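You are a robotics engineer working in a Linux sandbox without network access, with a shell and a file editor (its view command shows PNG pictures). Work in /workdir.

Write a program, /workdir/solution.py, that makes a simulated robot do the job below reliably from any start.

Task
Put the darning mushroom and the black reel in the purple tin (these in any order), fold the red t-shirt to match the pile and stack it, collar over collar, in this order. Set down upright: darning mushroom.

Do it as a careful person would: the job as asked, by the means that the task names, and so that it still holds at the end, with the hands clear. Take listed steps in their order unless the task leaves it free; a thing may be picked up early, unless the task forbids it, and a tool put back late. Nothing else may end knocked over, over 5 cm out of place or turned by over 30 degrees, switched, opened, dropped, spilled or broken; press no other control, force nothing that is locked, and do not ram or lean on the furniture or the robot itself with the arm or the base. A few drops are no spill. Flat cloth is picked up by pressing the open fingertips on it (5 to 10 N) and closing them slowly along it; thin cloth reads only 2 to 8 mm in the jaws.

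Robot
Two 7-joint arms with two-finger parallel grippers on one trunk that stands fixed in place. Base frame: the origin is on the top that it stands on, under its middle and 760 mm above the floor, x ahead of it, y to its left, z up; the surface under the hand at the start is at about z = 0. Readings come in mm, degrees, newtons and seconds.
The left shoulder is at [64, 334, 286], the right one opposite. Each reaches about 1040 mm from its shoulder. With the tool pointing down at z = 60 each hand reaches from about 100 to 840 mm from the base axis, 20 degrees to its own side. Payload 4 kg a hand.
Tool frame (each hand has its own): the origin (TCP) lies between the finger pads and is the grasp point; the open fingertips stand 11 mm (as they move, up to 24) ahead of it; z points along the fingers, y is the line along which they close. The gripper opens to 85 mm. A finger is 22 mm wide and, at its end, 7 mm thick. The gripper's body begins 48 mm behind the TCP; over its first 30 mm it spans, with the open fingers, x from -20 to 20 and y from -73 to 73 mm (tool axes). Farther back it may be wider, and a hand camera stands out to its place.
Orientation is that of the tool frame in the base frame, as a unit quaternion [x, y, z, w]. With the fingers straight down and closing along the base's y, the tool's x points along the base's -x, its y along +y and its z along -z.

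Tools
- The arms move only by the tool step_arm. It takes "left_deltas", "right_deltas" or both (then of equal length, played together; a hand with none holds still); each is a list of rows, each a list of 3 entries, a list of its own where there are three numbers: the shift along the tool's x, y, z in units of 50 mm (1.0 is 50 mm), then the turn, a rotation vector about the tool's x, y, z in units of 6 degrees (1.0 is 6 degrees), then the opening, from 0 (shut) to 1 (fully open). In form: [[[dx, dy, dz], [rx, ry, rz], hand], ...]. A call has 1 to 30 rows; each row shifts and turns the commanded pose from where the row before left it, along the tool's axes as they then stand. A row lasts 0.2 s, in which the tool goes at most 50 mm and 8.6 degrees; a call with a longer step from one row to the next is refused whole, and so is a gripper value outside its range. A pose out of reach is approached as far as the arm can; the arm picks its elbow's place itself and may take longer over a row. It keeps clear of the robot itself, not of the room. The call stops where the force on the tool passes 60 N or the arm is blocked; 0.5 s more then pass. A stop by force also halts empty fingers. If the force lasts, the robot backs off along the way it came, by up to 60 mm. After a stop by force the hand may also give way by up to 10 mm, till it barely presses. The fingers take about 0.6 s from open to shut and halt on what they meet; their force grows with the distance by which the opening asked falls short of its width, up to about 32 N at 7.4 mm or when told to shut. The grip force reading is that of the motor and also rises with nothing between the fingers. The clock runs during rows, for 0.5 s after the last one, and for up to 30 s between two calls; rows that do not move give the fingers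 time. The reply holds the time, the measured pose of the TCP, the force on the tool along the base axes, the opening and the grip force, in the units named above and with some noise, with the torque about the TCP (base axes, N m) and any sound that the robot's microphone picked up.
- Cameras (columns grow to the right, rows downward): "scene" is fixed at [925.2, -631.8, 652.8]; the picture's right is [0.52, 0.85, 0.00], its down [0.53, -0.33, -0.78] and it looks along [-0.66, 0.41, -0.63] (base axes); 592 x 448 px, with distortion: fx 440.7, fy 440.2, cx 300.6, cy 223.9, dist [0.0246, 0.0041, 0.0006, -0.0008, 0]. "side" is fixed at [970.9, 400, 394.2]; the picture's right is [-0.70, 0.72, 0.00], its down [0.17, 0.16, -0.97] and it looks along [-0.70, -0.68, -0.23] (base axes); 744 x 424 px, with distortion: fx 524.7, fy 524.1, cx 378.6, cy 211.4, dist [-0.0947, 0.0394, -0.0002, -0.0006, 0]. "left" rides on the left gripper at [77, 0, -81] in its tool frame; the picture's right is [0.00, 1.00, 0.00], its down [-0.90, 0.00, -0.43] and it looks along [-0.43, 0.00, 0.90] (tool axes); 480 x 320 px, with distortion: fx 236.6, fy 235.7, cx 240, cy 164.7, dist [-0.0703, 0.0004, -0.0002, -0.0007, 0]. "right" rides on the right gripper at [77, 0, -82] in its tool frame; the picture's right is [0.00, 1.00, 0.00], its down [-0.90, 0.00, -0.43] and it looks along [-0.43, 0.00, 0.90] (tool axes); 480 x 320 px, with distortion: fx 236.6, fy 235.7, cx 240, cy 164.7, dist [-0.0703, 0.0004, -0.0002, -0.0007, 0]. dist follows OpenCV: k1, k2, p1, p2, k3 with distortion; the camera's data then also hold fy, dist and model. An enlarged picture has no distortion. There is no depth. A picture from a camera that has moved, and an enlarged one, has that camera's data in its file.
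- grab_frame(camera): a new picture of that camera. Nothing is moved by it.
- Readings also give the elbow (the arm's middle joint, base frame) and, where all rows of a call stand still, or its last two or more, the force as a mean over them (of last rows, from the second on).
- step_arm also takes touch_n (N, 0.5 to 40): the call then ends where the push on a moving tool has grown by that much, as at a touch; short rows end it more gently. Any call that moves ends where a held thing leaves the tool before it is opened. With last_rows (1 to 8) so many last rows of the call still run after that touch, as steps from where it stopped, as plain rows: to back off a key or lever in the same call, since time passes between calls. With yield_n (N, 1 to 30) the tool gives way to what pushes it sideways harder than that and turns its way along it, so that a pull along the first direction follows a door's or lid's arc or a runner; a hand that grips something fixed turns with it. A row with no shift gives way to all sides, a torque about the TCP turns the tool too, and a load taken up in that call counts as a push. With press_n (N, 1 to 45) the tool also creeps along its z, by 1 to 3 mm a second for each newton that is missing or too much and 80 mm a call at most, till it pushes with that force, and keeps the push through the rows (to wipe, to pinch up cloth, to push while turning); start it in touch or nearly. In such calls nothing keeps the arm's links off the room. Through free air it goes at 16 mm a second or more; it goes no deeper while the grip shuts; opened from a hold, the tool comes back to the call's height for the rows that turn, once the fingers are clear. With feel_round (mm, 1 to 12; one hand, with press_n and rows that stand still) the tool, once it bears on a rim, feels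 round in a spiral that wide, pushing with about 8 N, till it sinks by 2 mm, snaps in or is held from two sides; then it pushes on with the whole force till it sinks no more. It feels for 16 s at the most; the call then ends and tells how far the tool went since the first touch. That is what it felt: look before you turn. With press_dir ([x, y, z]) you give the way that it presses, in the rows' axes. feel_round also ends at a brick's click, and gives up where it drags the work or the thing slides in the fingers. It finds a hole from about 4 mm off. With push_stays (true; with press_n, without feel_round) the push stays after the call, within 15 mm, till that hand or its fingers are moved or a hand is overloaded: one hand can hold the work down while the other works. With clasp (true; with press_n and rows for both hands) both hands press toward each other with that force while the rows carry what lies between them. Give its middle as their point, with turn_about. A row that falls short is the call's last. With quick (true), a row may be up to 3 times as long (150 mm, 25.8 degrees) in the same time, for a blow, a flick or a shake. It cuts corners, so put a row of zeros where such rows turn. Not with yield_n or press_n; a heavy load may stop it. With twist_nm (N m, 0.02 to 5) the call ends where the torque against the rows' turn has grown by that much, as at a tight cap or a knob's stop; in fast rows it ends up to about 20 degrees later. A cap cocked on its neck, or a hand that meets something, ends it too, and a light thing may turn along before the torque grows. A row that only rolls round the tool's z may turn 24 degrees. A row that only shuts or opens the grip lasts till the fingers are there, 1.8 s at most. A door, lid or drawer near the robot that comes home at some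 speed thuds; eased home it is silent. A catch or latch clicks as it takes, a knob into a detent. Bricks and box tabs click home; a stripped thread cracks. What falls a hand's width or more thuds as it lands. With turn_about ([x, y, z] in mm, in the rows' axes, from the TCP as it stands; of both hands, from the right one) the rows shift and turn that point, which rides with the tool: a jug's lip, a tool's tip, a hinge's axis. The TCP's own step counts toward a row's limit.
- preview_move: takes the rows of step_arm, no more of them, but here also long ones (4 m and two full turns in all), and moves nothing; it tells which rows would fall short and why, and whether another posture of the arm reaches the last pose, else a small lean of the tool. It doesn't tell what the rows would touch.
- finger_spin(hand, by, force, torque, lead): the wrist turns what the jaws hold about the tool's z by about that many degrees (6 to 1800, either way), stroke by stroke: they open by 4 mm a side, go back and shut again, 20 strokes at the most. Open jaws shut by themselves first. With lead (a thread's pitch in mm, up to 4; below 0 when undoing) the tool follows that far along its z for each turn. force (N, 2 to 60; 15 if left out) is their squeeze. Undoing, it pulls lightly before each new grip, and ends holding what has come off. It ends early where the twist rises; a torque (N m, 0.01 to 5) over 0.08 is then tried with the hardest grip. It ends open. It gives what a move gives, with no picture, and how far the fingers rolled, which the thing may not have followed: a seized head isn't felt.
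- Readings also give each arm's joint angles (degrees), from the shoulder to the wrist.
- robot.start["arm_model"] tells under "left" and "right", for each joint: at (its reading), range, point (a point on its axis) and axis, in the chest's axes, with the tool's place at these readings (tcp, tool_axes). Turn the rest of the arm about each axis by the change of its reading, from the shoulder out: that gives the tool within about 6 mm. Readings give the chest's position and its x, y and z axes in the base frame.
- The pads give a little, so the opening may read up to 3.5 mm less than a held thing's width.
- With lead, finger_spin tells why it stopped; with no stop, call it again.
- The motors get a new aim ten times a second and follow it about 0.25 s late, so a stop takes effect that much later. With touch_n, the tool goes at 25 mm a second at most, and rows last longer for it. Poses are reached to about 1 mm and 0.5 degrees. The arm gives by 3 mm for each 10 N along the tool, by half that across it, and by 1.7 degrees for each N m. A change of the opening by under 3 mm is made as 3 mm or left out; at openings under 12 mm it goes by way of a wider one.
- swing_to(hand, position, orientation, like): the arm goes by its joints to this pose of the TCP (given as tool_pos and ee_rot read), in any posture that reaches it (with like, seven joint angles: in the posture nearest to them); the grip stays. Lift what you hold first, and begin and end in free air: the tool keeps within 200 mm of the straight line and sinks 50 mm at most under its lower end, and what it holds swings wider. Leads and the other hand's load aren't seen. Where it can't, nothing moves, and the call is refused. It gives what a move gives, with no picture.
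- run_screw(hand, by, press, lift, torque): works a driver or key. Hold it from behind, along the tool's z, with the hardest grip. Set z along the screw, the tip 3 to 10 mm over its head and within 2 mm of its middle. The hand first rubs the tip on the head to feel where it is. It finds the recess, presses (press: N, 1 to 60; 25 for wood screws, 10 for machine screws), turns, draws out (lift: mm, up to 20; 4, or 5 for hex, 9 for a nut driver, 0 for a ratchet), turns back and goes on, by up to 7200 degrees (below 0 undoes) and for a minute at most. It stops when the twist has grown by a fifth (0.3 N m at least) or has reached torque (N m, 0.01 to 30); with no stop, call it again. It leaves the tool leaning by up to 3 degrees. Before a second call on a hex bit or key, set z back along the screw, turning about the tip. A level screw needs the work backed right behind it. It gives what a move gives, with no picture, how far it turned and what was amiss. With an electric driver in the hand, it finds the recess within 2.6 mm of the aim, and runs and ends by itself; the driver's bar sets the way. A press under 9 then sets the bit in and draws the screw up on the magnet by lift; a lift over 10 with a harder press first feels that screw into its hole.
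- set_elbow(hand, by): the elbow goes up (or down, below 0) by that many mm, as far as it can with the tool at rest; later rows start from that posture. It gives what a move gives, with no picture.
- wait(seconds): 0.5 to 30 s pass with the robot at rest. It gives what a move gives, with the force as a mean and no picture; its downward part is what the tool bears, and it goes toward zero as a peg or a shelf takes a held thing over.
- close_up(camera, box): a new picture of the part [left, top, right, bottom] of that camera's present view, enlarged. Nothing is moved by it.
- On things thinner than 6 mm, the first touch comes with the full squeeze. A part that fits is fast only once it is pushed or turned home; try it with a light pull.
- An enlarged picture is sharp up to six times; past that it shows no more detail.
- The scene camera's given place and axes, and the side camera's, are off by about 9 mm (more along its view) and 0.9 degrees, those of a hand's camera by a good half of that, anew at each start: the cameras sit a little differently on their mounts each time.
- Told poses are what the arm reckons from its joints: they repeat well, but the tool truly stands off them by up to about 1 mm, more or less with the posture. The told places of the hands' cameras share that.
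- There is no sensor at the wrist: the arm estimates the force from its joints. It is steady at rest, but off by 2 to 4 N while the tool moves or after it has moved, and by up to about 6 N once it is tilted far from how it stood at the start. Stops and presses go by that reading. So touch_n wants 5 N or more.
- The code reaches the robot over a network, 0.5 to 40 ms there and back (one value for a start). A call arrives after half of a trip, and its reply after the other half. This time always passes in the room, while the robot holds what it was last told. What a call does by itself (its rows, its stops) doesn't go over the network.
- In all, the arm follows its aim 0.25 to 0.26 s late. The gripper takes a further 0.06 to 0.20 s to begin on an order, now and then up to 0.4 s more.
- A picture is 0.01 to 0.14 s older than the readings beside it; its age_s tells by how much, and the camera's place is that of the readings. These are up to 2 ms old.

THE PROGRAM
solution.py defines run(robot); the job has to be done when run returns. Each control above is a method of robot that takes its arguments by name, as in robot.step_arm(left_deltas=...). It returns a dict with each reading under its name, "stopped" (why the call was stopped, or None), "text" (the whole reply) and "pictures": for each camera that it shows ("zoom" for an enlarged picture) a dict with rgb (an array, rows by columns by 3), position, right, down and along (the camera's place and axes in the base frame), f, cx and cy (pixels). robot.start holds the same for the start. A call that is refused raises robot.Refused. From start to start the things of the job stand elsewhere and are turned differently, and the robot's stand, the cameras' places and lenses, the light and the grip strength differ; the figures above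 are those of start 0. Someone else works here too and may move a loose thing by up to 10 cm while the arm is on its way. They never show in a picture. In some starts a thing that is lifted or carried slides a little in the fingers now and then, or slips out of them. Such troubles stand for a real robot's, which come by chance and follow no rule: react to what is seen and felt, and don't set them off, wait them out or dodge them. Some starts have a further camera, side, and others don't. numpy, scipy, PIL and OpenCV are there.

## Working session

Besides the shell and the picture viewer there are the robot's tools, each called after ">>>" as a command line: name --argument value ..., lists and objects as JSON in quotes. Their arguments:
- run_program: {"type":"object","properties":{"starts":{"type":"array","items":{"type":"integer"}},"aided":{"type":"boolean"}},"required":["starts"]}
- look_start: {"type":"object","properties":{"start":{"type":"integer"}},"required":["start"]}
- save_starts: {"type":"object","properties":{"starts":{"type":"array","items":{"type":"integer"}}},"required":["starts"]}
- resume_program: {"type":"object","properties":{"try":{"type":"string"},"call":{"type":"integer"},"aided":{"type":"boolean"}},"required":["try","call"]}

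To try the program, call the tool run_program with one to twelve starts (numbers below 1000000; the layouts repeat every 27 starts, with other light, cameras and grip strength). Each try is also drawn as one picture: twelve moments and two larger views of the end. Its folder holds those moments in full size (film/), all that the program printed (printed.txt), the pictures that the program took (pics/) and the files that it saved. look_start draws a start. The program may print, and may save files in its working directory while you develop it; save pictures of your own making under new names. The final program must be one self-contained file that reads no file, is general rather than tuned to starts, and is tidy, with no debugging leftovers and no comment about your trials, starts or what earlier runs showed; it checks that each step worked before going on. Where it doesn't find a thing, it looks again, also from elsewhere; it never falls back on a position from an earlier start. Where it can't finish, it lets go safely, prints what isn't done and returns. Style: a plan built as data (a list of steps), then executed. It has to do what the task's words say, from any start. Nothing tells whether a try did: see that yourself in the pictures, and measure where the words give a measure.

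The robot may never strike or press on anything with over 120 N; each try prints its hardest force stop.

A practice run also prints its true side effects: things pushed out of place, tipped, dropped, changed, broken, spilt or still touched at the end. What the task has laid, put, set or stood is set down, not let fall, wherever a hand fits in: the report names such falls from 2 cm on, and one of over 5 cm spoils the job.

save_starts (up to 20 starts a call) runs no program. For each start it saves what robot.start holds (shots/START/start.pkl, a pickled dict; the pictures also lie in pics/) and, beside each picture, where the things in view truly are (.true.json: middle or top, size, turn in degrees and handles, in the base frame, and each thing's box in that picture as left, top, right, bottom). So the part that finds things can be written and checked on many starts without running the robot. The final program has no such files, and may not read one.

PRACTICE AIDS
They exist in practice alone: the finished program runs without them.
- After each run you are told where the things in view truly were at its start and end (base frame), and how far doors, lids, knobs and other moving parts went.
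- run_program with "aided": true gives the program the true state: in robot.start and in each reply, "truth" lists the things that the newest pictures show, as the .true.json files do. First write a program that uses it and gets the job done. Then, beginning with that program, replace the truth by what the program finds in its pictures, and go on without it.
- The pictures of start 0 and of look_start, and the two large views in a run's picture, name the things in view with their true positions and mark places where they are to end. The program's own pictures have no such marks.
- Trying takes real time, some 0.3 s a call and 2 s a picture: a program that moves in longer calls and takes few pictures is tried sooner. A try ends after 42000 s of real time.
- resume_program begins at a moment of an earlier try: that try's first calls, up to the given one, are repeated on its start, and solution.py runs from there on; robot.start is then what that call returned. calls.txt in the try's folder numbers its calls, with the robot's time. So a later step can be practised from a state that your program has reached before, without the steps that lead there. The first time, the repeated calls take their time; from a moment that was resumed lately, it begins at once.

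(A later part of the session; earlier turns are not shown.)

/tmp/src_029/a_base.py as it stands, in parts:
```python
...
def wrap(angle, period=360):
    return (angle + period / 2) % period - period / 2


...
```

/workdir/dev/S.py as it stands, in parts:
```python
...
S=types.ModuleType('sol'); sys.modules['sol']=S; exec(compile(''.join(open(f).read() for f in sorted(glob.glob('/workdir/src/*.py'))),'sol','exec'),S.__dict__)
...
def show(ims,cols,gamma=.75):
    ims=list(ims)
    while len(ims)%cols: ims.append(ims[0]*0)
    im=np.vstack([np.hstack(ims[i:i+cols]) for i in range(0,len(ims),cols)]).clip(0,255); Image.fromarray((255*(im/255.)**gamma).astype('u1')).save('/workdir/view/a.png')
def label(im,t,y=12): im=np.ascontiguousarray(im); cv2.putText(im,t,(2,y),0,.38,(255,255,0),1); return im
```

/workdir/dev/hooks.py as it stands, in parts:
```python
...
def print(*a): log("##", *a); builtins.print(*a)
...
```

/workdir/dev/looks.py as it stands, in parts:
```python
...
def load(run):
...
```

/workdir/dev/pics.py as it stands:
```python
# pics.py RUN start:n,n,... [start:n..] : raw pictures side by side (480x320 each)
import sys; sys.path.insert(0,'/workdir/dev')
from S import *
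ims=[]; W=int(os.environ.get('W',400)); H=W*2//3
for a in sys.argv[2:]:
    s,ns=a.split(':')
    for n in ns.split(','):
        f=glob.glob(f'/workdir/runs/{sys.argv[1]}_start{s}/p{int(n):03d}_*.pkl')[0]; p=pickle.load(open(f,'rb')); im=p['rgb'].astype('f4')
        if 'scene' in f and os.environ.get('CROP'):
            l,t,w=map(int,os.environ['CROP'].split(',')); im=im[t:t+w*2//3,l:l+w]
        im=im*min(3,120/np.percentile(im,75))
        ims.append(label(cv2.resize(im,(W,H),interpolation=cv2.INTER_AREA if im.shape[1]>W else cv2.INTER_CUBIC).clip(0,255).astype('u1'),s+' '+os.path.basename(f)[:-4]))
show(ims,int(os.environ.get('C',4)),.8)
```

View /workdir/view/a.png

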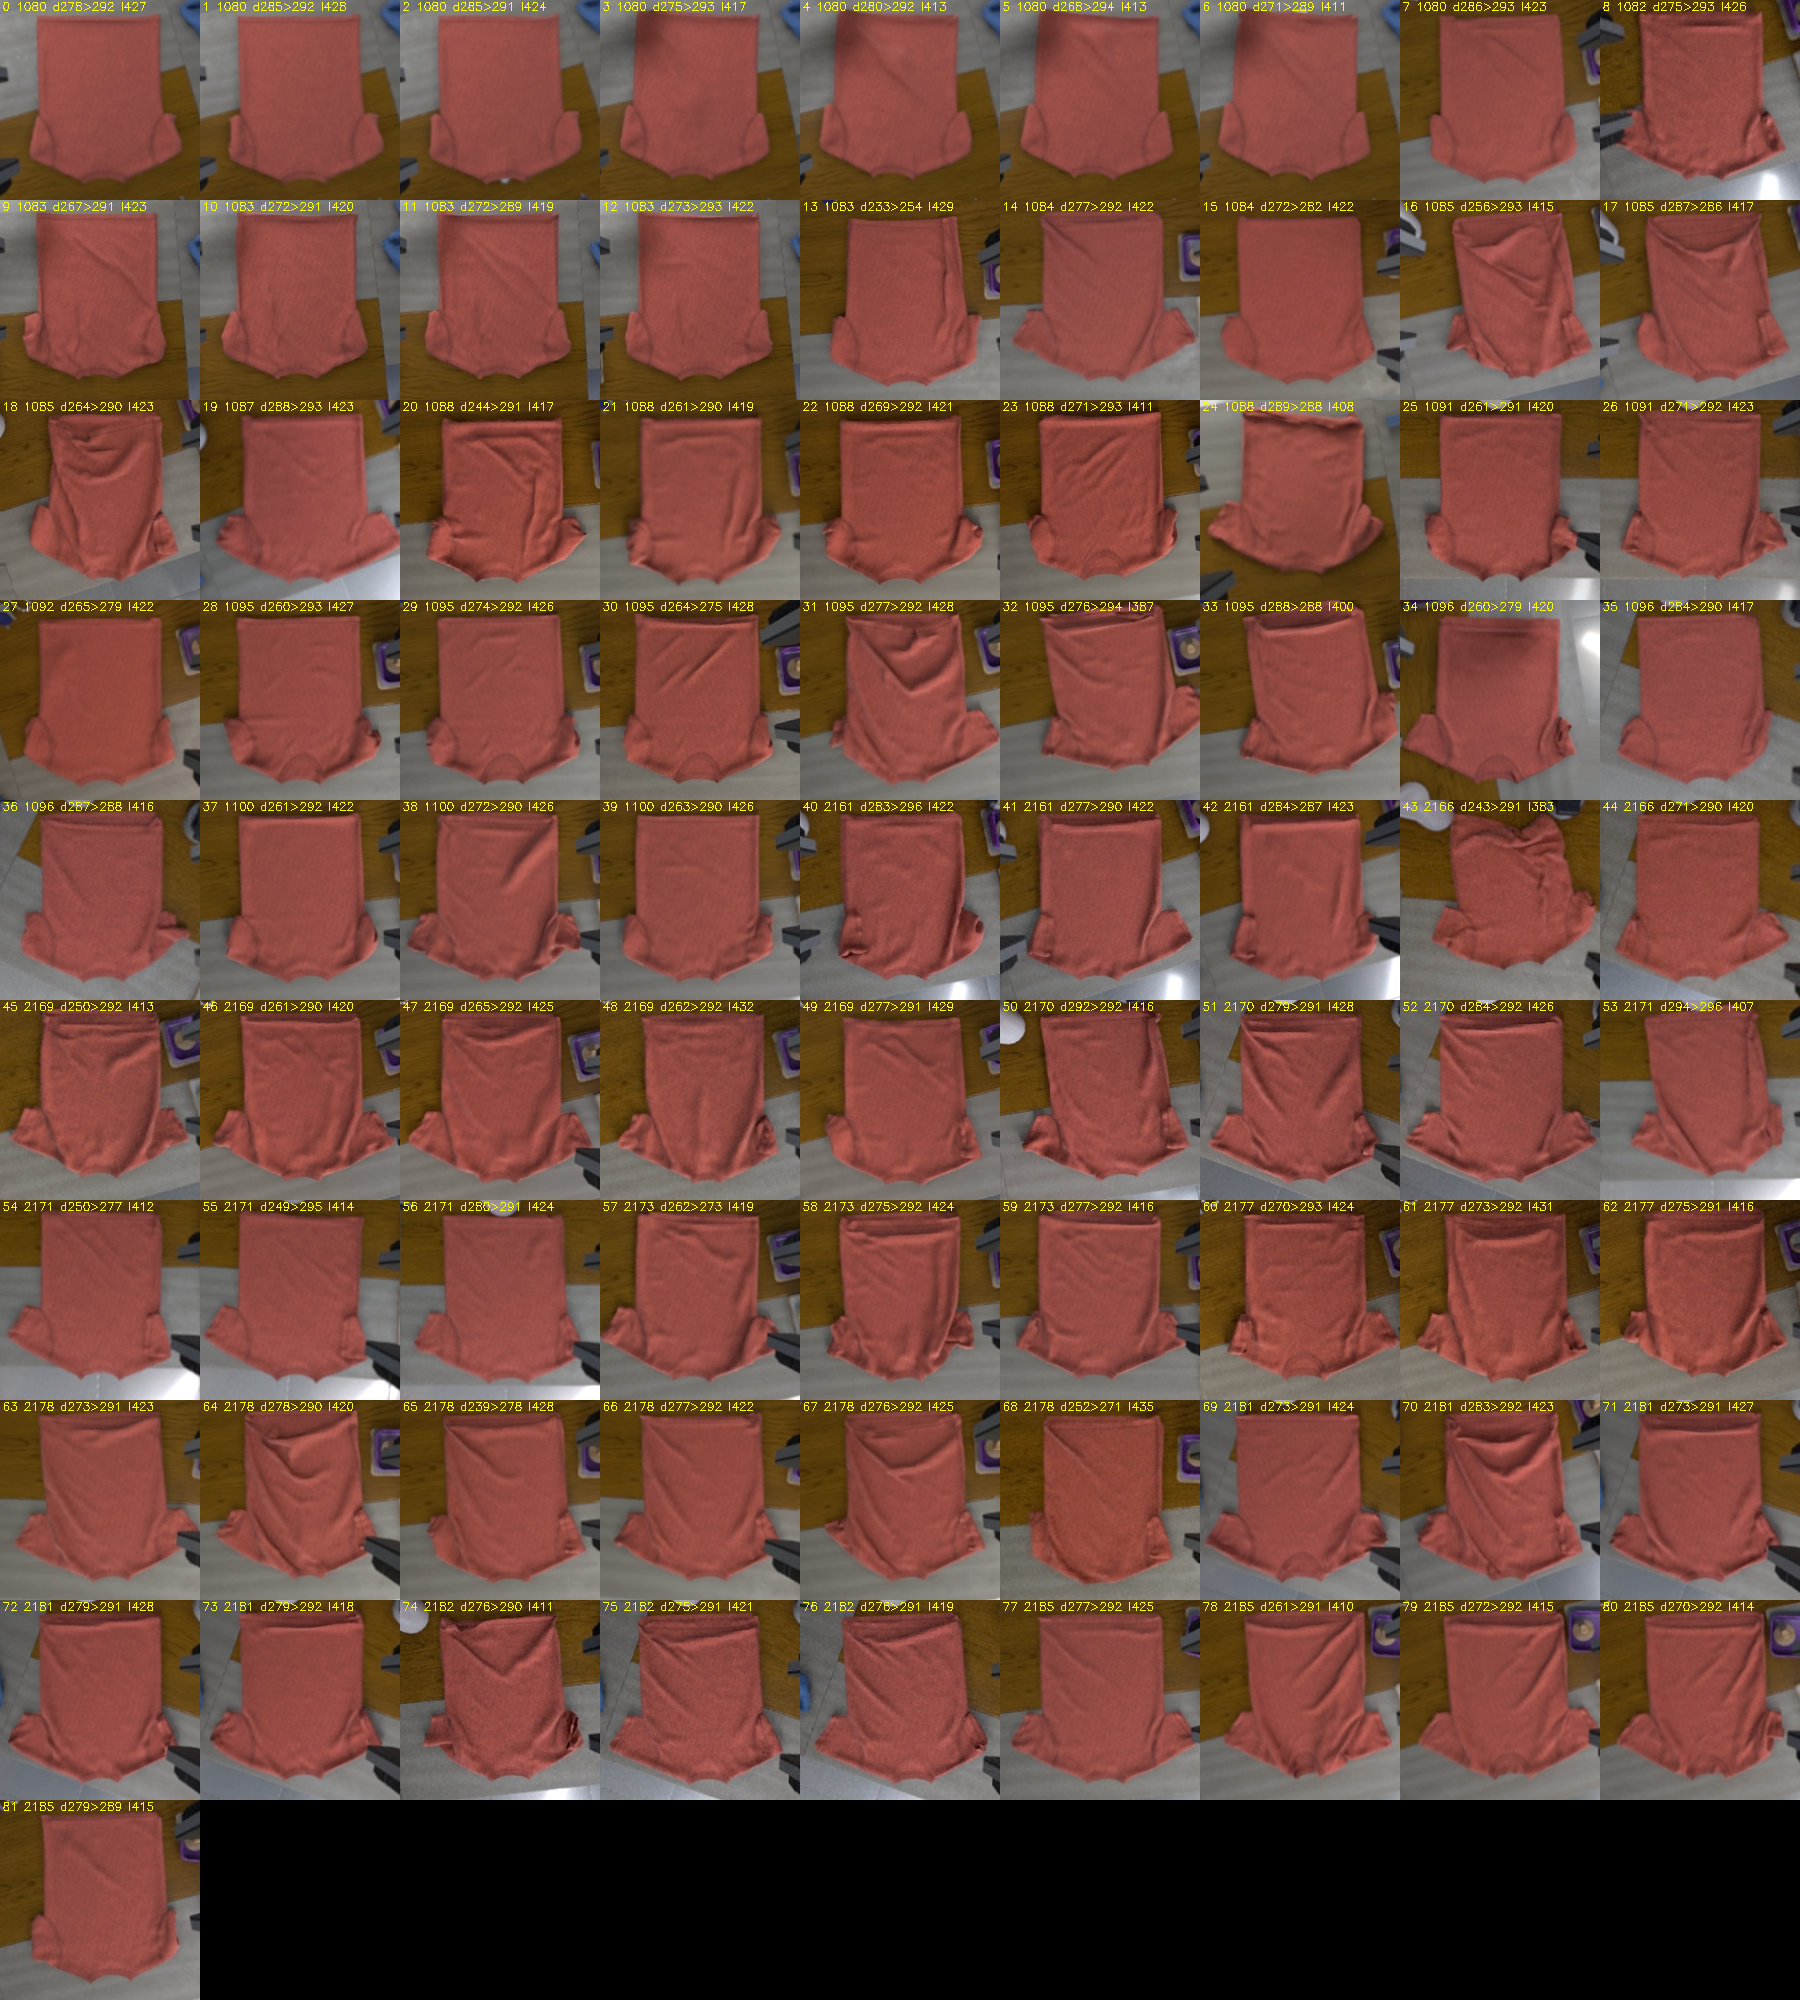

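```bash
cd /workdir; ls -d /tmp/src_* ; ls runs/027_start1080 | grep -v '^p[0-9]'; diff -r /tmp/src_027 src | grep -v '^diff' | cut -c1-170 | head -150
```

```text
/tmp/src_015
/tmp/src_016
/tmp/src_022
/tmp/src_023
/tmp/src_024
/tmp/src_027
/tmp/src_029
/tmp/src_before_014
calls.txt
desk.note
film
film.png
log.txt
pics
printed.txt
solution.py
94c94
<     wood = between(warm, 0.26, 0.8) & (yellow > 0.62)
---
>     wood = between(warm, 0.18, 0.8) & (yellow > 0.18)
104c104
<         """The tips that lie where the shirt has its corners."""
---
>         """The tips that lie where the shirt has its corners; for one that is turned in, the nearest edge."""
108a109
>             distances = norm(self.outline - place)
110a112,113
>             elif distances.min() < 80:
>                 found[corner] = self.tip_at(self.outline[distances.argmin()])
3c3
< PILE_TOP, PILE_EDGE, PILE_RIM, PILE_AREA = 51.0, 42.0, 8.0, 40000.0
---
> PILE_TOP, PILE_EDGE, PILE_RIM, PILE_AREA = 51.0, 42.0, 11.0, 40000.0
16c16
<         for along in (-40, -290):
---
>         for along in (-40, -165, -290):
37c37
<         return dot(points - self.pile.origin, self.pile.axis) - (self.pile_size[0] / 2 + 26)
---
>         return dot(points - self.pile.origin, self.pile.axis) - (self.pile_size[0] / 2 + 24)
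47c47
<         blocked = sheet.fill(corners_of(self.pile, *self.pile_size + 30)) | (self.overhang(sheet.points) > 0)
---
>         blocked = sheet.fill(corners_of(self.pile, *self.pile_size + 27)) | (self.overhang(sheet.points) > 0)
60c60,62
<         return np.where(at_back & (clearance < 75), TALL_HEIGHT, CLUTTER_HEIGHT * (clearance < 25))
---
>         by_pile = (np.abs(self.pile.local(points)) < self.pile_size / 2 + (0, 50)).all(-1)
>         return np.select([by_pile, at_back & (clearance < 75), clearance < 25],
>                          [PILE_EDGE, TALL_HEIGHT, CLUTTER_HEIGHT])
274a275
>             self.missed.append(hold.spot)
363,364c364,366
<         self.arms.move(*({hand: moved(self.arms.pose[hand], share * stroke, up, gap) for hand in hands}
<                          for share, up, gap in steps))
---
>         with suppress(Shortfall):
>             self.arms.move(*({hand: moved(self.arms.pose[hand], share * stroke, up, gap) for hand in hands}
>                              for share, up, gap in steps))
3c3,4
< FURTHER_MOVE, PLEATS, STROKE, RUN_UP, MOST_RELAYS, MOST_MOVES = 5.0, 20.0, 34.0, 100.0, 9, 46
---
> FURTHER_MOVE, PLEATS, STROKE, RUN_UP = 5.0, 20.0, 34.0, 100.0
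> MOST_RELAYS, LAST_FRESH_START, MOST_MOVES = 9, 33, 42
83c84,85
<         cost = np.maximum(reach(0, 0), reach(*laying_profile(depth, run_up)[0]))
---
>         top = laying_profile(depth, run_up)[0]
>         cost = np.maximum(reach(0, 0), reach(*top))
87,89c89,91
<         cost += 0.3 * np.max([self.desk.crowding(frames.at(u + 40 + 0.5 * run_up, v), 250)
<                               for u, v in shape if u > depth / 2], 0)
<         return frames, cost
---
>         trailing = shape[shape[:, 0] > depth / 2, 1]
>         swept = itertools.product(np.linspace(depth + 30, top[0], 4), np.linspace(trailing.min(), trailing.max(), 7))
>         return frames, cost + np.max([self.desk.crowding(frames.at(u, v), 250) for u, v in swept], 0)
109,110c111,112
<             stacking = halving and self.hands.choose([stack_move(
<                 Frame(frame.at(pull), frame.axis), after, -PAST_HEM - 6, 193, self.desk).relaxed(price)], best[0])
---
>             stack = stack_move(Frame(frame.at(pull), frame.axis), after, -PAST_HEM - 6, HALF_CREASE, self.desk)
>             stacking = halving and self.hands.choose([stack.relaxed(price)], best[0])
142c144,145
<             costs[relay, True] = cost + (self.folding_cost(result) if relay.finishes else np.inf)
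---
>             folding = self.folding_cost(result) if relay.finishes else np.inf
>             costs[relay, True] = cost + folding + over(folding - self.least_cost - FEASIBLE, 2.5)
182,183c185,186
<             lift, top = (np.array(list(points.values()))[:, :2] for points, _ in course[:2])
<             sweep = self.desk.crowding(np.r_[lift, (lift + top) / 2], 200).max()
---
>             lift, top = (np.array(list(points.values()))[[0, -1], :2] for points, _ in course[:2])
>             sweep = self.desk.crowding(np.linspace(np.linspace(*lift, 5), np.linspace(*top, 5), 5)[:-1], 250).max()
185c188
<                        0.7 * cost + extra + 0.3 * sweep, relay)
---
>                        0.7 * cost + extra + min(0.7 * sweep, 2 * FEASIBLE), relay)
238c241
<                 holds, doubt = {}, (2.0 if smooth and relay.kind == "hem" else 8.0) * repeats
---
>                 holds, doubt = {}, (3.0 if smooth and relay.finishes else 8.0) * repeats
254c257
<         good = max(cloth.roughness(frame), cost / (self.placer.least_cost + 2 * FEASIBLE)) < self.tolerance()
---
>         good = max(cloth.roughness(frame), cost / (self.placer.least_cost + 1.4 * FEASIBLE)) < self.tolerance()
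3c3,4
< SHOULDER_HOLD, SHOULDER_INSET, PAST_HEM, LAY_LEAD, FRONT_SEAM = 66.0, 52.0, 24.0, 11.0, 0.06
---
> SHOULDER_HOLD, SHOULDER_INSET, STACK_INSET, PAST_HEM, HALF_CREASE = 66.0, 52.0, 58.0, 8.0, 201.0
> LAY_LEAD, FRONT_SEAM, SLEEVE_ROOT, ONE_HAND_SLACK = 11.0, 0.06, 240.0, 9.0
29,31c30,32
<         holds[hand] = Hold(frame.at(along + SHOULDER_INSET, across), frame.axis, desk.level(frame.at(middle)),
<                            7, 12, SHOULDER_INSET, 6.2)
<     along, across = np.mean(edges, 0) + [SHOULDER_INSET, 0]
---
>         holds[hand] = Hold(frame.at(along + STACK_INSET, across), frame.axis, desk.level(frame.at(middle)),
>                            7, 12, STACK_INSET, 6.2)
>     along, across = np.mean(edges, 0) + [STACK_INSET, 0]
36,37c37,38
<             points[hand] += (edge[0] + SHOULDER_INSET - along) * np.r_[(1 - hanging) * pile.axis, -hanging]
<     return Move(holds, course, -(SHOULDER_INSET + 6) * pile.axis, corners_of(pile, *desk.pile_size), steadiness=0.008)
---
>             points[hand] += (edge[0] + STACK_INSET - along) * np.r_[(1 - hanging) * pile.axis, -hanging]
>     return Move(holds, course, -(STACK_INSET + 6) * pile.axis, corners_of(pile, *desk.pile_size), steadiness=0.008)
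49a51
>         z += self.desk.level(self.expected.mean(0))
71c73
<         half = self.desk.pile_size[1] / 2 - 2
---
>         half = self.desk.pile_size[1] / 2 - 5
85c87,88
<         if beyond.max() < allowance:
---
>         bulges = beyond - 12 * (along > SLEEVE_ROOT)
>         if bulges.max() < allowance:
88c91
<         sleeve = np.where(along > 240, across - 0.2 * np.abs(along - 325), 0).argmax()
---
>         sleeve = np.where(along > SLEEVE_ROOT, across - 0.2 * np.abs(along - 325), 0).argmax()
91c94
<         farthest = along[beyond > beyond.max() - 4]
---
>         farthest = along[bulges > bulges.max() - 4]
99c102
<             crease = np.interp(along, CREASE_GAUGES, creases + FOLD_SLACKS)
---
>             crease = np.interp(along, CREASE_GAUGES, creases + FOLD_SLACKS) - ONE_HAND_SLACK * (len(holds) == 1)
101c104
<             landings[hand] = np.r_[place, 23 if along > 240 else 15]
---
>             landings[hand] = np.r_[place, 23 if along > SLEEVE_ROOT else 15]
112c115
<         for allowance in (20, 20, 22, 28, 34):
---
>         for allowance in (22, 22, 24, 30, 36):
124a128,131
>     def leeway(self):
>         """How far an edge or a size may be off; more is put up with once it is too late to start anew."""
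>         return 24.0 if self.hands.moves_made <= LAST_FRESH_START else 40.0
> 
133c140
<         if (np.abs(size - [length, self.desk.pile_size[1]]) > [0.1 * length, 22]).any():
---
>         if (np.abs(size - [length, self.desk.pile_size[1]]) > self.leeway() * np.array([length / 229, 1])).any():
```

```bash
cd /workdir; cat > /tmp/s1.py <<'E'
import sys; sys.path.insert(0,'/workdir/dev')
from S import *
ims=[]
run=sys.argv[1]
for s in sys.argv[2:]:
    fs=sorted(glob.glob(f'/workdir/runs/{run}_start{s}/p*_z*.pkl')); f=fs[-1]; p=pickle.load(open(f,'rb'))
    for t in p.get('truth') or []:
        if 't-shirt' in t['name'] and (t['name'].startswith('red') or s==sys.argv[2]): print(s,{k:v for k,v in t.items() if k!='box'})
    im=p['rgb'].astype('f4'); im*=min(3,150/np.percentile(im,85)); ims.append(label(cv2.resize(im,(540,360),interpolation=cv2.INTER_AREA).clip(0,255).astype('u1'),s+' '+os.path.basename(f)))
show(ims,3,.8)
E
python3 /tmp/s1.py 029 2166 2169 2170 2173 2182; grep -h -A1 FOLDED runs/029_start{2166,2169,2170,2173,2182,2185}/log.txt | grep -v '^--' | paste - - | cut -c1-220
```

```text
2166 {'name': 'red t-shirt', 'centre': [415.0, 278.0, 66.0], 'corners': [[296.0, 348.0, 55.0], [322.0, 193.0, 61.0], [516.0, 198.0, 58.0], [478.0, 389.0, 80.0]], 'top_z': 104.0, 'own_corners': [[341.0, 231.0, 66.0], [344.0, 279.0, 64.0], [409.0, 254.0, 64.0], [391.0, 244.0, 59.0]], 'lies_open': 0.27, 'neck': [324.0, 282.0, 52.0]}
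2166 {'name': 'folded yellow t-shirt', 'centre': [408.0, 276.0, 40.0], 'size': [189.0, 229.0, 21.0], 'yaw': 89.0, 'tilt': 0, 'foot_top_z': [30.0, 51.0]}
2166 {'name': 'folded teal t-shirt', 'centre': [409.0, 287.0, 19.0], 'size': [189.0, 229.0, 21.0], 'yaw': 87.0, 'tilt': 0, 'foot_top_z': [7.0, 31.0]}
2169 {'name': 'red t-shirt', 'centre': [441.0, 7.0, 63.0], 'corners': [[301.0, 4.0, 70.0], [436.0, -129.0, 62.0], [570.0, 0.0, 53.0], [437.0, 141.0, 76.0]], 'top_z': 87.0, 'own_corners': [[414.0, -46.0, 57.0], [347.0, -26.0, 60.0], [390.0, -6.0, 55.0], [481.0, -33.0, 61.0]], 'lies_open': 0.29, 'neck': [363.0, -67.0, 52.0]}
2170 {'name': 'red t-shirt', 'centre': [408.0, 278.0, 64.0], 'corners': [[286.0, 355.0, 62.0], [317.0, 187.0, 50.0], [519.0, 194.0, 70.0], [477.0, 384.0, 80.0]], 'top_z': 88.0, 'own_corners': [[345.0, 236.0, 60.0], [324.0, 294.0, 60.0], [375.0, 245.0, 70.0], [397.0, 318.0, 65.0]], 'lies_open': 0.28, 'neck': [303.0, 272.0, 53.0]}
2173 {'name': 'red t-shirt', 'centre': [450.0, -5.0, 64.0], 'corners': [[315.0, -30.0, 69.0], [454.0, -146.0, 60.0], [586.0, -2.0, 67.0], [448.0, 130.0, 62.0]], 'top_z': 85.0, 'own_corners': [[430.0, -96.0, 62.0], [387.0, -27.0, 56.0], [359.0, 30.0, 63.0], [497.0, -34.0, 59.0]], 'lies_open': 0.29, 'neck': [393.0, -90.0, 55.0]}
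2182 {'name': 'red t-shirt', 'centre': [413.0, 275.0, 66.0], 'corners': [[299.0, 359.0, 59.0], [319.0, 199.0, 58.0], [504.0, 181.0, 63.0], [501.0, 365.0, 67.0]], 'top_z': 90.0, 'own_corners': [[328.0, 271.0, 64.0], [340.0, 294.0, 56.0], [374.0, 262.0, 81.0], [425.0, 296.0, 55.0]], 'lies_open': 0.25, 'neck': [309.0, 284.0, 52.0]}
FOLDED 430 [[-3, -102], [428, 98]] pile [[-344, -628], [101, -346]] area 781 ridges 0.38	   -> [107, -269] 17 [[-3, -98], [428, 97]] fill 0.93
FOLDED 225 [[89, -97], [312, 105]] pile [[-247, -594], [-12, -368]] area 403 ridges 0.2	   -> [103, -255] 15 [[91, -99], [309, 98]] fill 0.94
FOLDED 228 [[91, -99], [309, 98]] pile [[-244, -588], [-10, -364]] area 403 ridges 0.19	   -> [103, -253] 14 [[91, -99], [309, 98]] fill 0.94
FOLDED 228 [[-120, -83], [104, 121]] pile [[-120, -83], [104, 121]] area 399 ridges 0.32	   -> [405, 292] 5 [[-118, -100], [102, 102]] fill 0.9
FOLDED 228 [[-109, -115], [107, 96]] pile [[-111, -98], [109, 115]] area 386 ridges 0.46	   -> [406, 276] 9 [[-104, -104], [106, 105]] fill 0.88
FOLDED 430 [[1, -92], [429, 117]] pile [[-394, -492], [42, -227]] area 778 ridges 0.57	   -> [395, -478] 32 [[4, -98], [428, 98]] fill 0.94
FOLDED 225 [[-10, -103], [208, 100]] pile [[-404, -447], [-162, -216]] area 410 ridges 0.45	   -> [397, -482] 34 [[-11, -101], [209, 100]] fill 0.93
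FOLDED 226 [[-13, -103], [208, 98]] pile [[-402, -461], [-159, -233]] area 408 ridges 0.45	   -> [397, -481] 33 [[-12, -101], [207, 101]] fill 0.93
FOLDED 226 [[-117, -110], [98, 93]] pile [[-117, -110], [98, 93]] area 409 ridges 0.2	   -> [442, 10] 45 [[-117, -103], [98, 101]] fill 0.93
FOLDED 430 [[-4, -98], [431, 102]] pile [[-349, -604], [100, -320]] area 770 ridges 0.56	   -> [103, -246] 18 [[-7, -97], [429, 96]] fill 0.91
FOLDED 225 [[88, -96], [312, 114]] pile [[-255, -559], [-20, -342]] area 404 ridges 0.59	   -> [94, -213] 11 [[86, -99], [309, 98]] fill 0.92
FOLDED 225 [[87, -101], [309, 96]] pile [[-280, -545], [-51, -340]] area 404 ridges 0.59	   -> [93, -210] 10 [[85, -98], [309, 98]] fill 0.92
FOLDED 225 [[-116, -103], [108, 96]] pile [[-116, -103], [108, 96]] area 401 ridges 0.59	   -> [405, 275] 10 [[-113, -101], [104, 101]] fill 0.91
FOLDED 430 [[0, -105], [438, 104]] pile [[-418, -462], [27, -252]] area 800 ridges 0.53	   -> [417, -528] 43 [[0, -98], [437, 98]] fill 0.93
FOLDED 226 [[36, -106], [260, 95]] pile [[-379, -453], [-151, -255]] area 410 ridges 0.43	   -> [424, -535] 45 [[35, -98], [260, 98]] fill 0.93
FOLDED 229 [[35, -98], [260, 98]] pile [[-392, -446], [-161, -245]] area 410 ridges 0.44	   -> [424, -535] 45 [[35, -98], [260, 98]] fill 0.93
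FOLDED 229 [[-115, -112], [104, 91]] pile [[-115, -112], [104, 91]] area 400 ridges 0.46	   -> [448, -5] 48 [[-113, -101], [104, 100]] fill 0.92
FOLDED 430 [[-6, -82], [423, 105]] pile [[-340, -618], [98, -334]] area 751 ridges 0.49	   -> [116, -272] 22 [[-6, -93], [422, 92]] fill 0.94
FOLDED 225 [[70, -103], [301, 95]] pile [[-265, -603], [-1, -365]] area 363 ridges 0.52	   -> [131, -306] 30 [[79, -98], [292, 95]] fill 0.88
FOLDED 227 [[79, -96], [292, 97]] pile [[-269, -593], [-6, -355]] area 364 ridges 0.52	   -> [131, -306] 30 [[79, -97], [292, 96]] fill 0.89
FOLDED 227 [[-122, -104], [101, 88]] pile [[-122, -104], [101, 88]] area 367 ridges 0.6	   -> [410, 269] 2 [[-122, -95], [101, 97]] fill 0.86
FOLDED 430 [[-5, -60], [430, 114]] pile [[-364, -428], [73, -248]] area 606 ridges 0.42	## fold the shirt's upper half down: the folded shirt is not square
```

View /workdir/view/a.png

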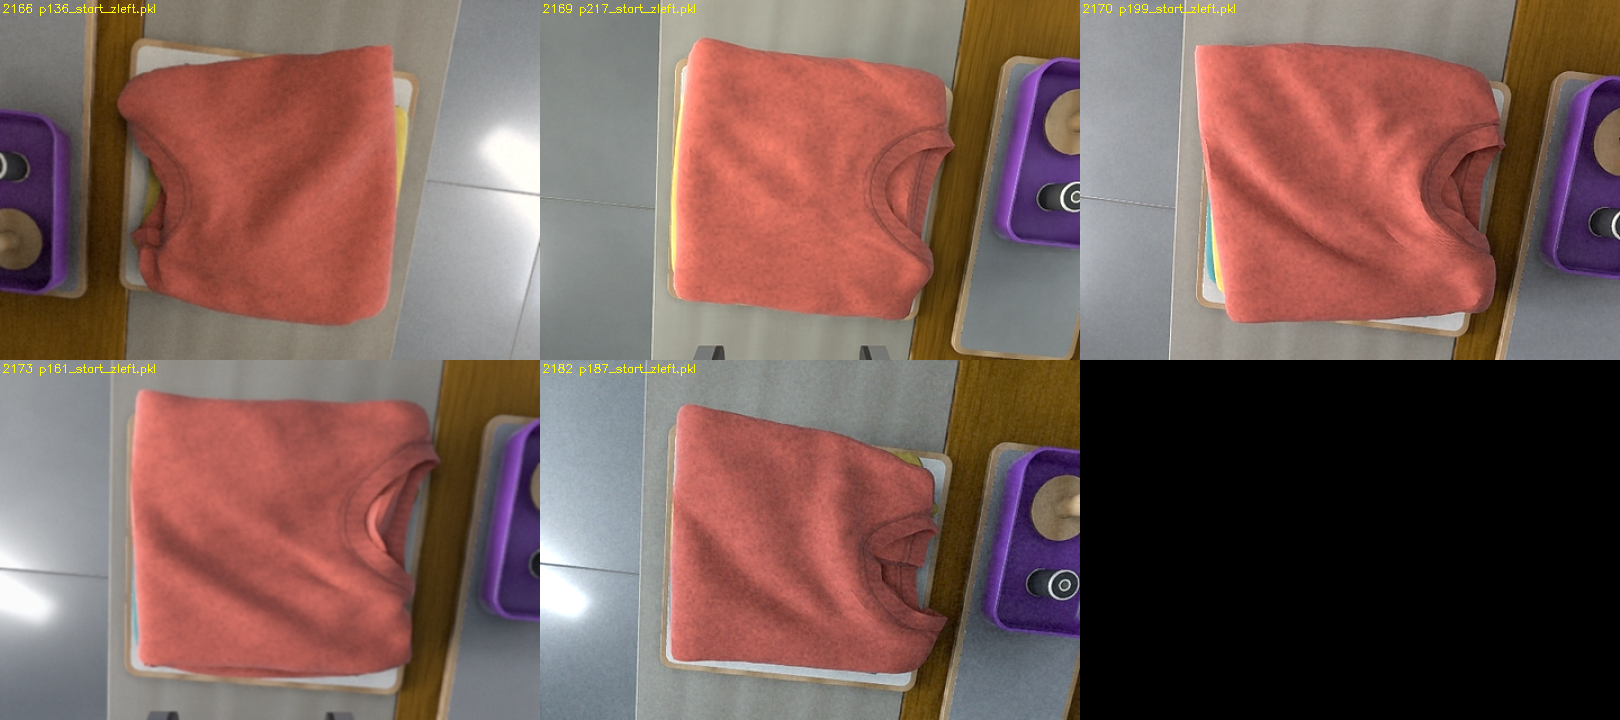

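```bash
cd /workdir; cat runs/029_start2174/printed.txt | cut -c1-300 | head -20; awk '/LOOK p031/,0' runs/029_start2174/log.txt | cut -c1-250 | head -60; ls runs/029_start2174 | grep pkl | sed -n '32,50p' | tr '\n' ' '
```

```text
spread the shirt face down: stopped in row 19 (left hand): the held thing left the tool; the commanded pose is now the measured one
spread the shirt face down: a thing of the job is nowhere to be seen
spread the shirt face down: a thing of the job is nowhere to be seen
spread the shirt face down: a thing of the job is nowhere to be seen
spread the shirt face down: a thing of the job is nowhere to be seen
spread the shirt face down: a thing of the job is nowhere to be seen
spread the shirt face down: a thing of the job is nowhere to be seen
spread the shirt face down: a thing of the job is nowhere to be seen
not done: spread the shirt face down; fold in the shirt's left side; fold in the shirt's right side; fold the shirt's upper half down; stack the shirt on the pile
LOOK p031_look_right.pkl t=142.3 wall=2236 spread 0.35 truth [[529, -440, 4], [506, -364, 32], [636, -91, 12], [451, -451, 1], [540, -307, 35]] 0.36 59.0
LIE None
CHOSE cost 8.5 span 470 left [597, -95] in -77 -> [311, -336, 16] right [488, -461] in 114 -> [546, -743, 20] stroke -150 cpu 0.5
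  . ready t=146.3 swing [9s] l [593 -76 180 13 1 -10] F[0 2 1] g39.6 j[33 50 -2 48 -7 76 -46] like[33 50 0 49 0 76 -47]
  . ready t=151.5 swing [12s] r [496 -480 180 -156 -1 2] F[0 0 0] g40.0 j[-20 27 1 90 -3 64 -134] like[-20 27 0 90 0 64 -136]
  . ready t=152.8 n3 [4s] l [592 -76 69 13 1 -3] F[-3 -1 -1] g39.6 j[37 59 1 50 -3 69 -48] | r [496 -480 68 -156 -1 3] F[0 2 0] g40.0 j[-19 36 2 99 -4 47 -132] 
  PREVIEW 20 every row is in reach
PINCH {'left': (2.0, 0.5), 'right': (2.0, 0.5)}
CORR p032_pinch_left.pkl [0, 2]
CORR p033_pinch_right.pkl [6, 1]
  . pinch t=154.0 n2 [8s] l [592 -73 30 13 1 -3] F[-2 0 -1] g39.6 j[36 61 0 53 -2 64 -49] | r [502 -479 30 -156 -1 3] F[-1 1 -1] g40.0 j[-19 41 2 99 -5 42 -132] 
  . pinch t=156.3 n7 [55s] l [594 -74 4 13 0 -1] F[-1 -1 0] g39.6 j[37 64 1 50 -1 65 -50] | r [502 -479 2 -156 0 0] F[0 1 2] g40.4 j[-18 43 2 102 -4 35 -134] 
  ! stopped in row 7 (right hand): the force on the tool changed by as much as was asked; the commanded pose now lies on the row's line, as far along as the tool got
  . pinch t=157.6 n2 [39s] l [593 -74 4 13 0 0] F[-4 1 2] g39.6 j[37 65 1 49 -1 66 -50] 
  ! stopped in row 2 (left hand): the force on the tool changed by as much as was asked; the commanded pose now lies on the row's line, as far along as the tool got
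  . pinch t=158.6 n2 [27s] r [503 -479 1 -156 0 1] F[-2 0 9] g40.8 j[-18 43 2 102 -4 35 -134] 
  . pinch t=159.9 n4 [37s] l [592 -72 3 13 2 -10] F[-5 0 8] g40.0 j[32 59 -4 65 -5 49 -44] | r [503 -480 1 -156 -3 6] F[-1 0 7] g40.8 j[-23 46 -1 96 -6 43 -129] 
SEAT {'left': [5.7, 0.0], 'right': [2.9, -0.5]}
  . pinch t=162.3 n9 [74s] l [596 -89 4 14 3 -15] F[-1 3 2] g5.6 j[30 59 -7 66 -7 45 -42] | r [497 -464 2 -156 -6 14] F[1 1 6] g1.6 j[-27 49 -4 92 -9 51 -126] 
TIPS shut left z[4.3, 1.1] cmd[2.7, 0.4] pitch 14.9 lean -0 F2 g5.6 | right z[2.1, -0.2] cmd[-0.1, -2.5] pitch 15.0 lean -0 F6 g1.6
  . stretch t=163.7 n4 [63s] l [596 -90 80 14 3 -14] F[-2 -3 -2] g5.2 j[30 53 -6 63 -6 54 -44] | r [495 -463 82 -156 -6 14] F[0 2 -2] g1.6 j[-27 41 -4 89 -8 61 -128] 
  . stretch t=166.1 n9 [133s] l [607 -51 82 14 3 -15] F[-2 -4 -1] g5.6 j[26 52 -7 66 -7 52 -40] | r [484 -502 81 -156 -6 14] F[2 5 0] g1.6 j[-31 42 -4 88 -8 63 -124] 
STRETCH 470 -> 470
  . carry t=170.7 n20 [201s] l [629 -153 343 60 18 -25] F[0 0 -2] g0.0 j[38 39 5 48 -14 64 -92] | r [863 -560 344 -110 41 -12] F[1 1 0] g1.2 j[-18 44 -6 46 7 47 -97] 
  ! stopped in row 19 (left hand): the held thing left the tool; the commanded pose is now the measured one
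  trouble in perform stopped in row 19 (left hand): the held thing left the tool; the commanded pose is now the measured one
## spread the shirt face down: stopped in row 19 (left hand): the held thing left the tool; the commanded pose is now the measured one
  . recover t=173.1 n8 [286s] r [863 -559 90 -110 41 -12] F[0 1 0] g1.2 j[-16 57 -1 69 6 11 -99] 
  . recover t=177.0 n16 [539s] r [865 -560 30 -110 42 -12] F[-1 3 3] g1.2 j[-16 62 0 69 5 5 -98] 
  ! stopped in row 16 (right hand): the force on the tool changed by as much as was asked; the commanded pose now lies on the row's line, as far along as the tool got
  . recover t=178.2 n1 [95s] l [629 -153 344 60 18 -25] F[0 0 -2] g42.4 j[38 39 5 48 -14 64 -92] 
  . recover t=179.3 n1 [75s] r [863 -561 28 -110 42 -13] F[1 0 3] g44.0 j[-16 62 0 70 4 5 -98] 
  . recover t=180.4 n2 [40s] r [863 -560 106 -110 41 -12] F[-1 2 0] g42.4 j[-16 55 0 68 3 13 -97] 
  . look t=181.6 n2 [18s] r [865 -560 180 -110 35 -12] F[0 1 1] g42.4 j[-15 53 0 54 5 36 -98] 
  . look t=184.7 swing [8s] l [468 -268 251 -8 18 -10] F[1 -1 0] g42.4 j[62 47 4 45 7 71 -52] like[60 47 0 45 0 71 -52]
  . look t=190.3 swing [17s] r [543 -460 420 -15 7 0] F[0 1 -1] g42.4 j[-17 22 -2 55 -1 97 0] like[-16 22 0 55 0 97 1]
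  . look t=193.4 swing [8s] l [306 10 449 -19 12 -4] F[-1 -1 -1] g42.4 j[59 5 0 72 8 92 -39] like[59 5 0 72 0 93 -41]
  . look t=195.9 swing [7s] r [324 -355 444 -15 10 2] F[1 0 0] g42.4 j[-10 -13 1 89 -4 95 -5] like[-10 -13 0 89 0 95 -5]
  . look t=199.1 swing [8s] l [330 295 452 -15 9 2] F[1 -3 -1] g42.4 j[10 -11 -1 86 3 96 4] like[12 -11 0 86 0 96 3]
  . look t=201.8 swing [7s] l [552 49 446 -16 16 -9] F[-1 -2 0] g42.4 j[29 23 -2 51 1 89 -15] like[30 23 0 51 0 89 -14]
  . look t=204.3 swing [9s] r [571 -314 439 -15 13 -4] F[0 1 -1] g42.4 j[6 19 2 56 4 92 -18] like[5 19 0 56 0 92 -20]
  . look t=207.0 swing [8s] l [576 338 448 -15 13 -3] F[-2 -3 -1] g42.4 j[-4 20 0 53 -4 95 18] like[-3 20 0 53 0 95 18]
  trouble in look a thing of the job is nowhere to be seen
## spread the shirt face down: a thing of the job is nowhere to be seen
  . look t=210.9 swing [11s] r [449 -273 238 -12 21 -7] F[0 2 0] g42.4 j[26 2 6 118 20 44 -44] like[20 2 0 118 0 44 -32]
  . look t=214.9 swing [11s] r [299 13 439 -12 13 -3] F[0 1 0] g42.4 j[63 12 -2 66 13 99 -74] like[65 12 0 66 0 99 -76]
  . look t=217.6 swing [7s] r [300 -267 439 -15 13 -9] F[0 2 0] g42.4 j[27 -14 -5 92 14 96 -45] like[35 -14 0 92 0 97 -50]
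  . look t=219.9 swing [6s] l [347 362 453 -15 7 -6] F[1 -1 1] g42.4 j[-12 -7 3 83 -8 99 29] like[-16 -7 0 82 0 99 31]
  . look t=223.0 swing [9s] r [530 -8 436 -15 18 0] F[0 1 0] g42.4 j[42 26 2 47 11 93 -53] like[41 27 0 47 0 93 -56]
  . look t=225.7 swing [7s] r [570 -314 439 -15 13 -3] F[-2 2 -1] g42.4 j[6 19 3 57 3 92 -18] like[5 19 0 56 0 92 -20]
  . look t=228.1 swing [7s] l [576 337 449 -15 12 -3] F[-2 1 -1] g42.4 j[-4 20 -1 53 -4 95 18] like[-3 20 0 53 0 95 18]
  trouble in look a thing of the job is nowhere to be seen
## spread the shirt face down: a thing of the job is nowhere to be seen
  . look t=232.0 swing [11s] r [450 -273 237 -12 21 -7] F[0 1 1] g42.4 j[30 2 10 118 20 43 -44] like[20 2 0 118 0 44 -32]
  . look t=236.0 swing [12s] r [299 13 439 -11 13 -2] F[0 1 -1] g42.4 j[63 12 -2 66 13 99 -74] like[65 12 0 66 0 99 -76]
  . look t=238.7 swing [9s] r [301 -266 438 -15 12 -9] F[0 2 -1] g42.4 j[27 -14 -5 92 13 96 -44] like[35 -14 0 92 0 97 -50]
  . look t=240.9 swing [8s] l [347 362 453 -15 7 -6] F[0 -1 -2] g42.4 j[-12 -7 3 83 -8 99 29] like[-16 -7 0 82 0 99 31]
  . look t=243.9 swing [9s] r [530 -8 436 -14 18 -1] F[0 1 0] g42.4 j[43 27 3 46 10 94 -53] like[41 27 0 47 0 93 -56]
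  . look t=246.7 swing [9s] r [570 -315 439 -15 13 -4] F[0 2 0] g42.4 j[7 18 4 57 3 92 -18] like[5 19 0 56 0 92 -20]
  . look t=248.9 swing [7s] l [575 337 449 -15 13 -4] F[-2 -3 0] g42.4 j[-4 20 -1 53 -4 95 18] like[-3 20 0 53 0 95 18]
p031_look_right.pkl p032_pinch_left.pkl p033_pinch_right.pkl p034_pinch_left.pkl p035_pinch_right.pkl p036_recover_scene.pkl p037_recover_side.pkl p038_look_left.pkl p039_look_scene.pkl p040_look_left.pkl p041_look_right.pkl p042_look_left.pkl p043_look_right.pkl p044_look_left.pkl p045_look_left.pkl p046_look_right.pkl p047_look_left.pkl p048_recover_scene.pkl p049_recover_side.pkl 
```

```bash
cd /workdir; W=480 C=3 python3 dev/pics.py 029 2174:31,34,35,36,39,38,43,45,46
```

```text
(no output)
```

View /workdir/view/a.png

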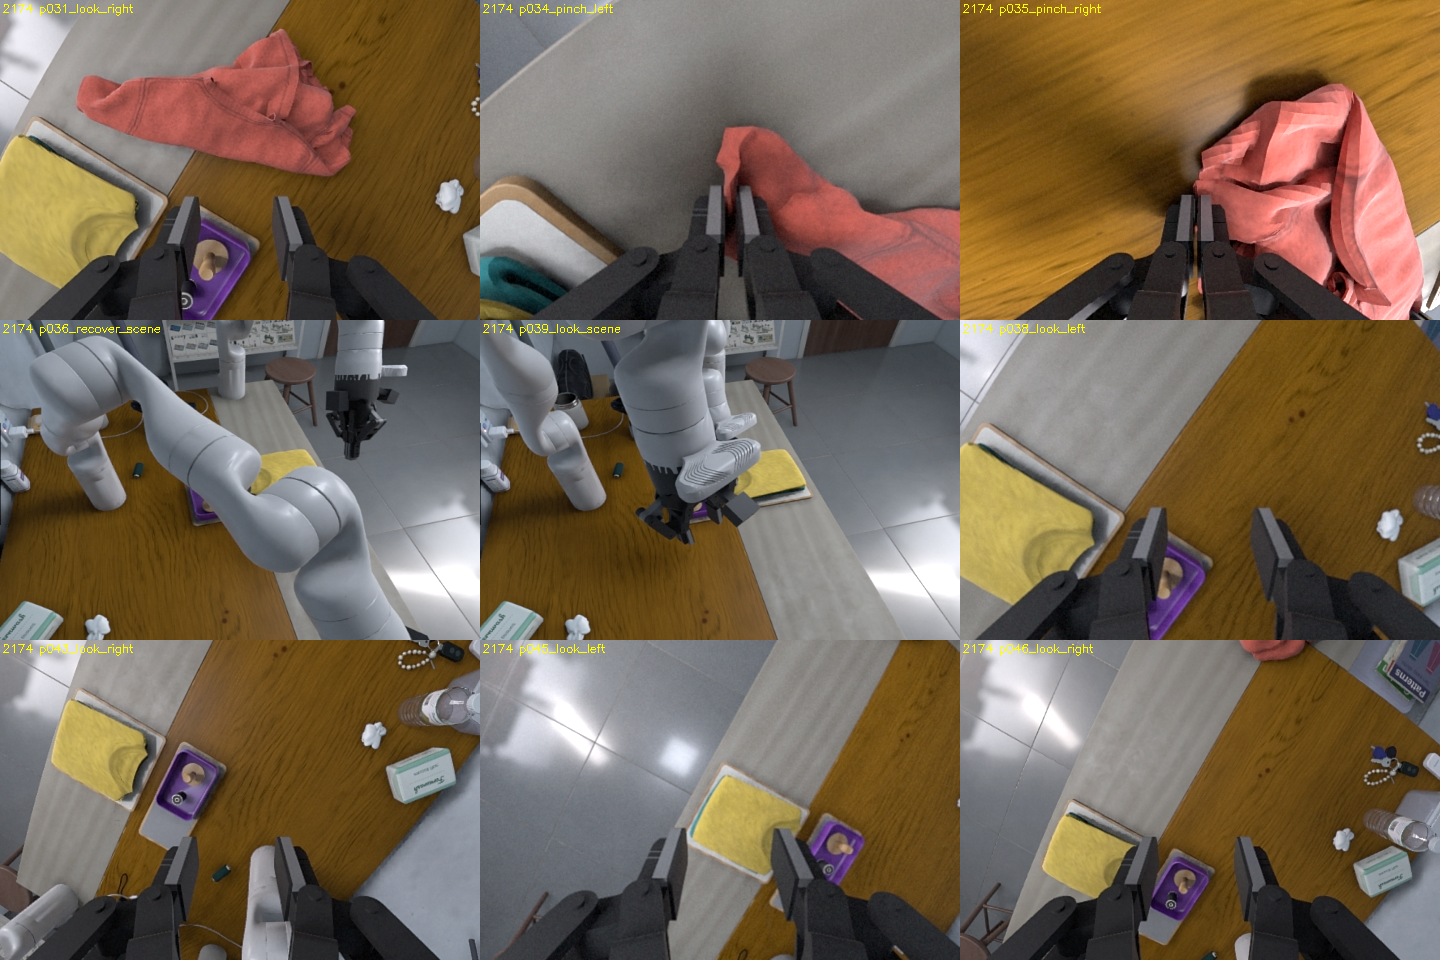

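```bash
cd /workdir; grep -c "left the tool" runs/02[79]_start*/log.txt | grep -v ':0'; cat > /tmp/k1.py <<'E'
import sys; sys.path.insert(0,'/workdir/dev')
from S import *
for s in sys.argv[2:]:
    last={}
    for f in sorted(glob.glob(f'/workdir/runs/{sys.argv[1]}_start{s}/p*.pkl')):
        p=pickle.load(open(f,'rb'))
        for t in p.get('truth') or []:
            if t['name']=='red t-shirt' or 'centre' not in t or 'yaw' not in t: continue
            v=np.r_[t['centre'][:2],t['yaw'] if t['name'] not in('black reel','darning mushroom') else 0,t.get('tilt',0)]
            if t['name'] in last and np.abs(S.wrap(v-last[t['name']][0],180)).max()>5 and int(os.path.basename(f)[1:4])>22: print(s,t['name'],last[t['name']][1],last[t['name']][0],'->',os.path.basename(f),v)
            last[t['name']]=v,os.path.basename(f)
E
python3 /tmp/k1.py 029 2161 2166 2169 2170 2171 2173 2174 2177 2178 2181 2182 2185 | cut -c1-200
```

```text
runs/029_start2174/log.txt:3
2169 folded yellow t-shirt p108_pinch_right.pkl [436.   5. 136.   0.] -> p109_pinch_left.pkl [434.  12. 133.   0.]
2177 folded yellow t-shirt p032_pinch_right.pkl [441. -11. 136.   0.] -> p033_pinch_left.pkl [462. -21. 130.   0.]
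2177 folded teal t-shirt p032_pinch_right.pkl [436.  -5. 134.   0.] -> p033_pinch_left.pkl [455.  -8. 125.   0.]
2177 white pile board p032_pinch_right.pkl [438.  -7. 135.   0.] -> p033_pinch_left.pkl [462. -16. 126.   0.]
2177 white pile board p183_pinch_right.pkl [462. -16. 126.   0.] -> p184_pinch_left.pkl [468. -26. 122.   0.]
2177 folded teal t-shirt p183_pinch_right.pkl [455.  -8. 125.   0.] -> p184_pinch_left.pkl [457. -15. 124.   0.]
2177 bunch of keys p188_letgo_right.pkl [ 479. -786.  135.    0.] -> p189_letgo_left.pkl [ 475. -792.  141.    0.]
2185 darning mushroom p046_pinch_right.pkl [ 329. -233.    0.    0.] -> p047_letgo_scene.pkl [ 353. -225.    0.   19.]
2185 black reel p046_pinch_right.pkl [ 289. -184.    0.    0.] -> p047_letgo_scene.pkl [ 331. -191.    0.   96.]
2185 purple tin p046_pinch_right.pkl [ 309. -208.  131.    0.] -> p047_letgo_scene.pkl [ 331. -201.  118.    0.]
2185 darning mushroom p047_letgo_scene.pkl [ 353. -225.    0.   19.] -> p048_letgo_left.pkl [ 359. -229.    0.   23.]
2185 black reel p047_letgo_scene.pkl [ 331. -191.    0.   96.] -> p048_letgo_left.pkl [ 330. -184.    0.   90.]
2185 darning mushroom p049_letgo_right.pkl [ 360. -231.    0.   24.] -> p050_letgo_left.pkl [ 324. -255.    0.    0.]
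2185 black reel p049_letgo_right.pkl [ 330. -182.    0.   90.] -> p050_letgo_left.pkl [ 308. -161.    0.   90.]
2185 purple tin p049_letgo_right.pkl [ 331. -201.  118.    0.] -> p050_letgo_left.pkl [ 310. -217.  115.    0.]
2185 small work board p049_letgo_right.pkl [ 273. -165.  131.    0.] -> p050_letgo_left.pkl [ 249. -183.  128.    0.]
```

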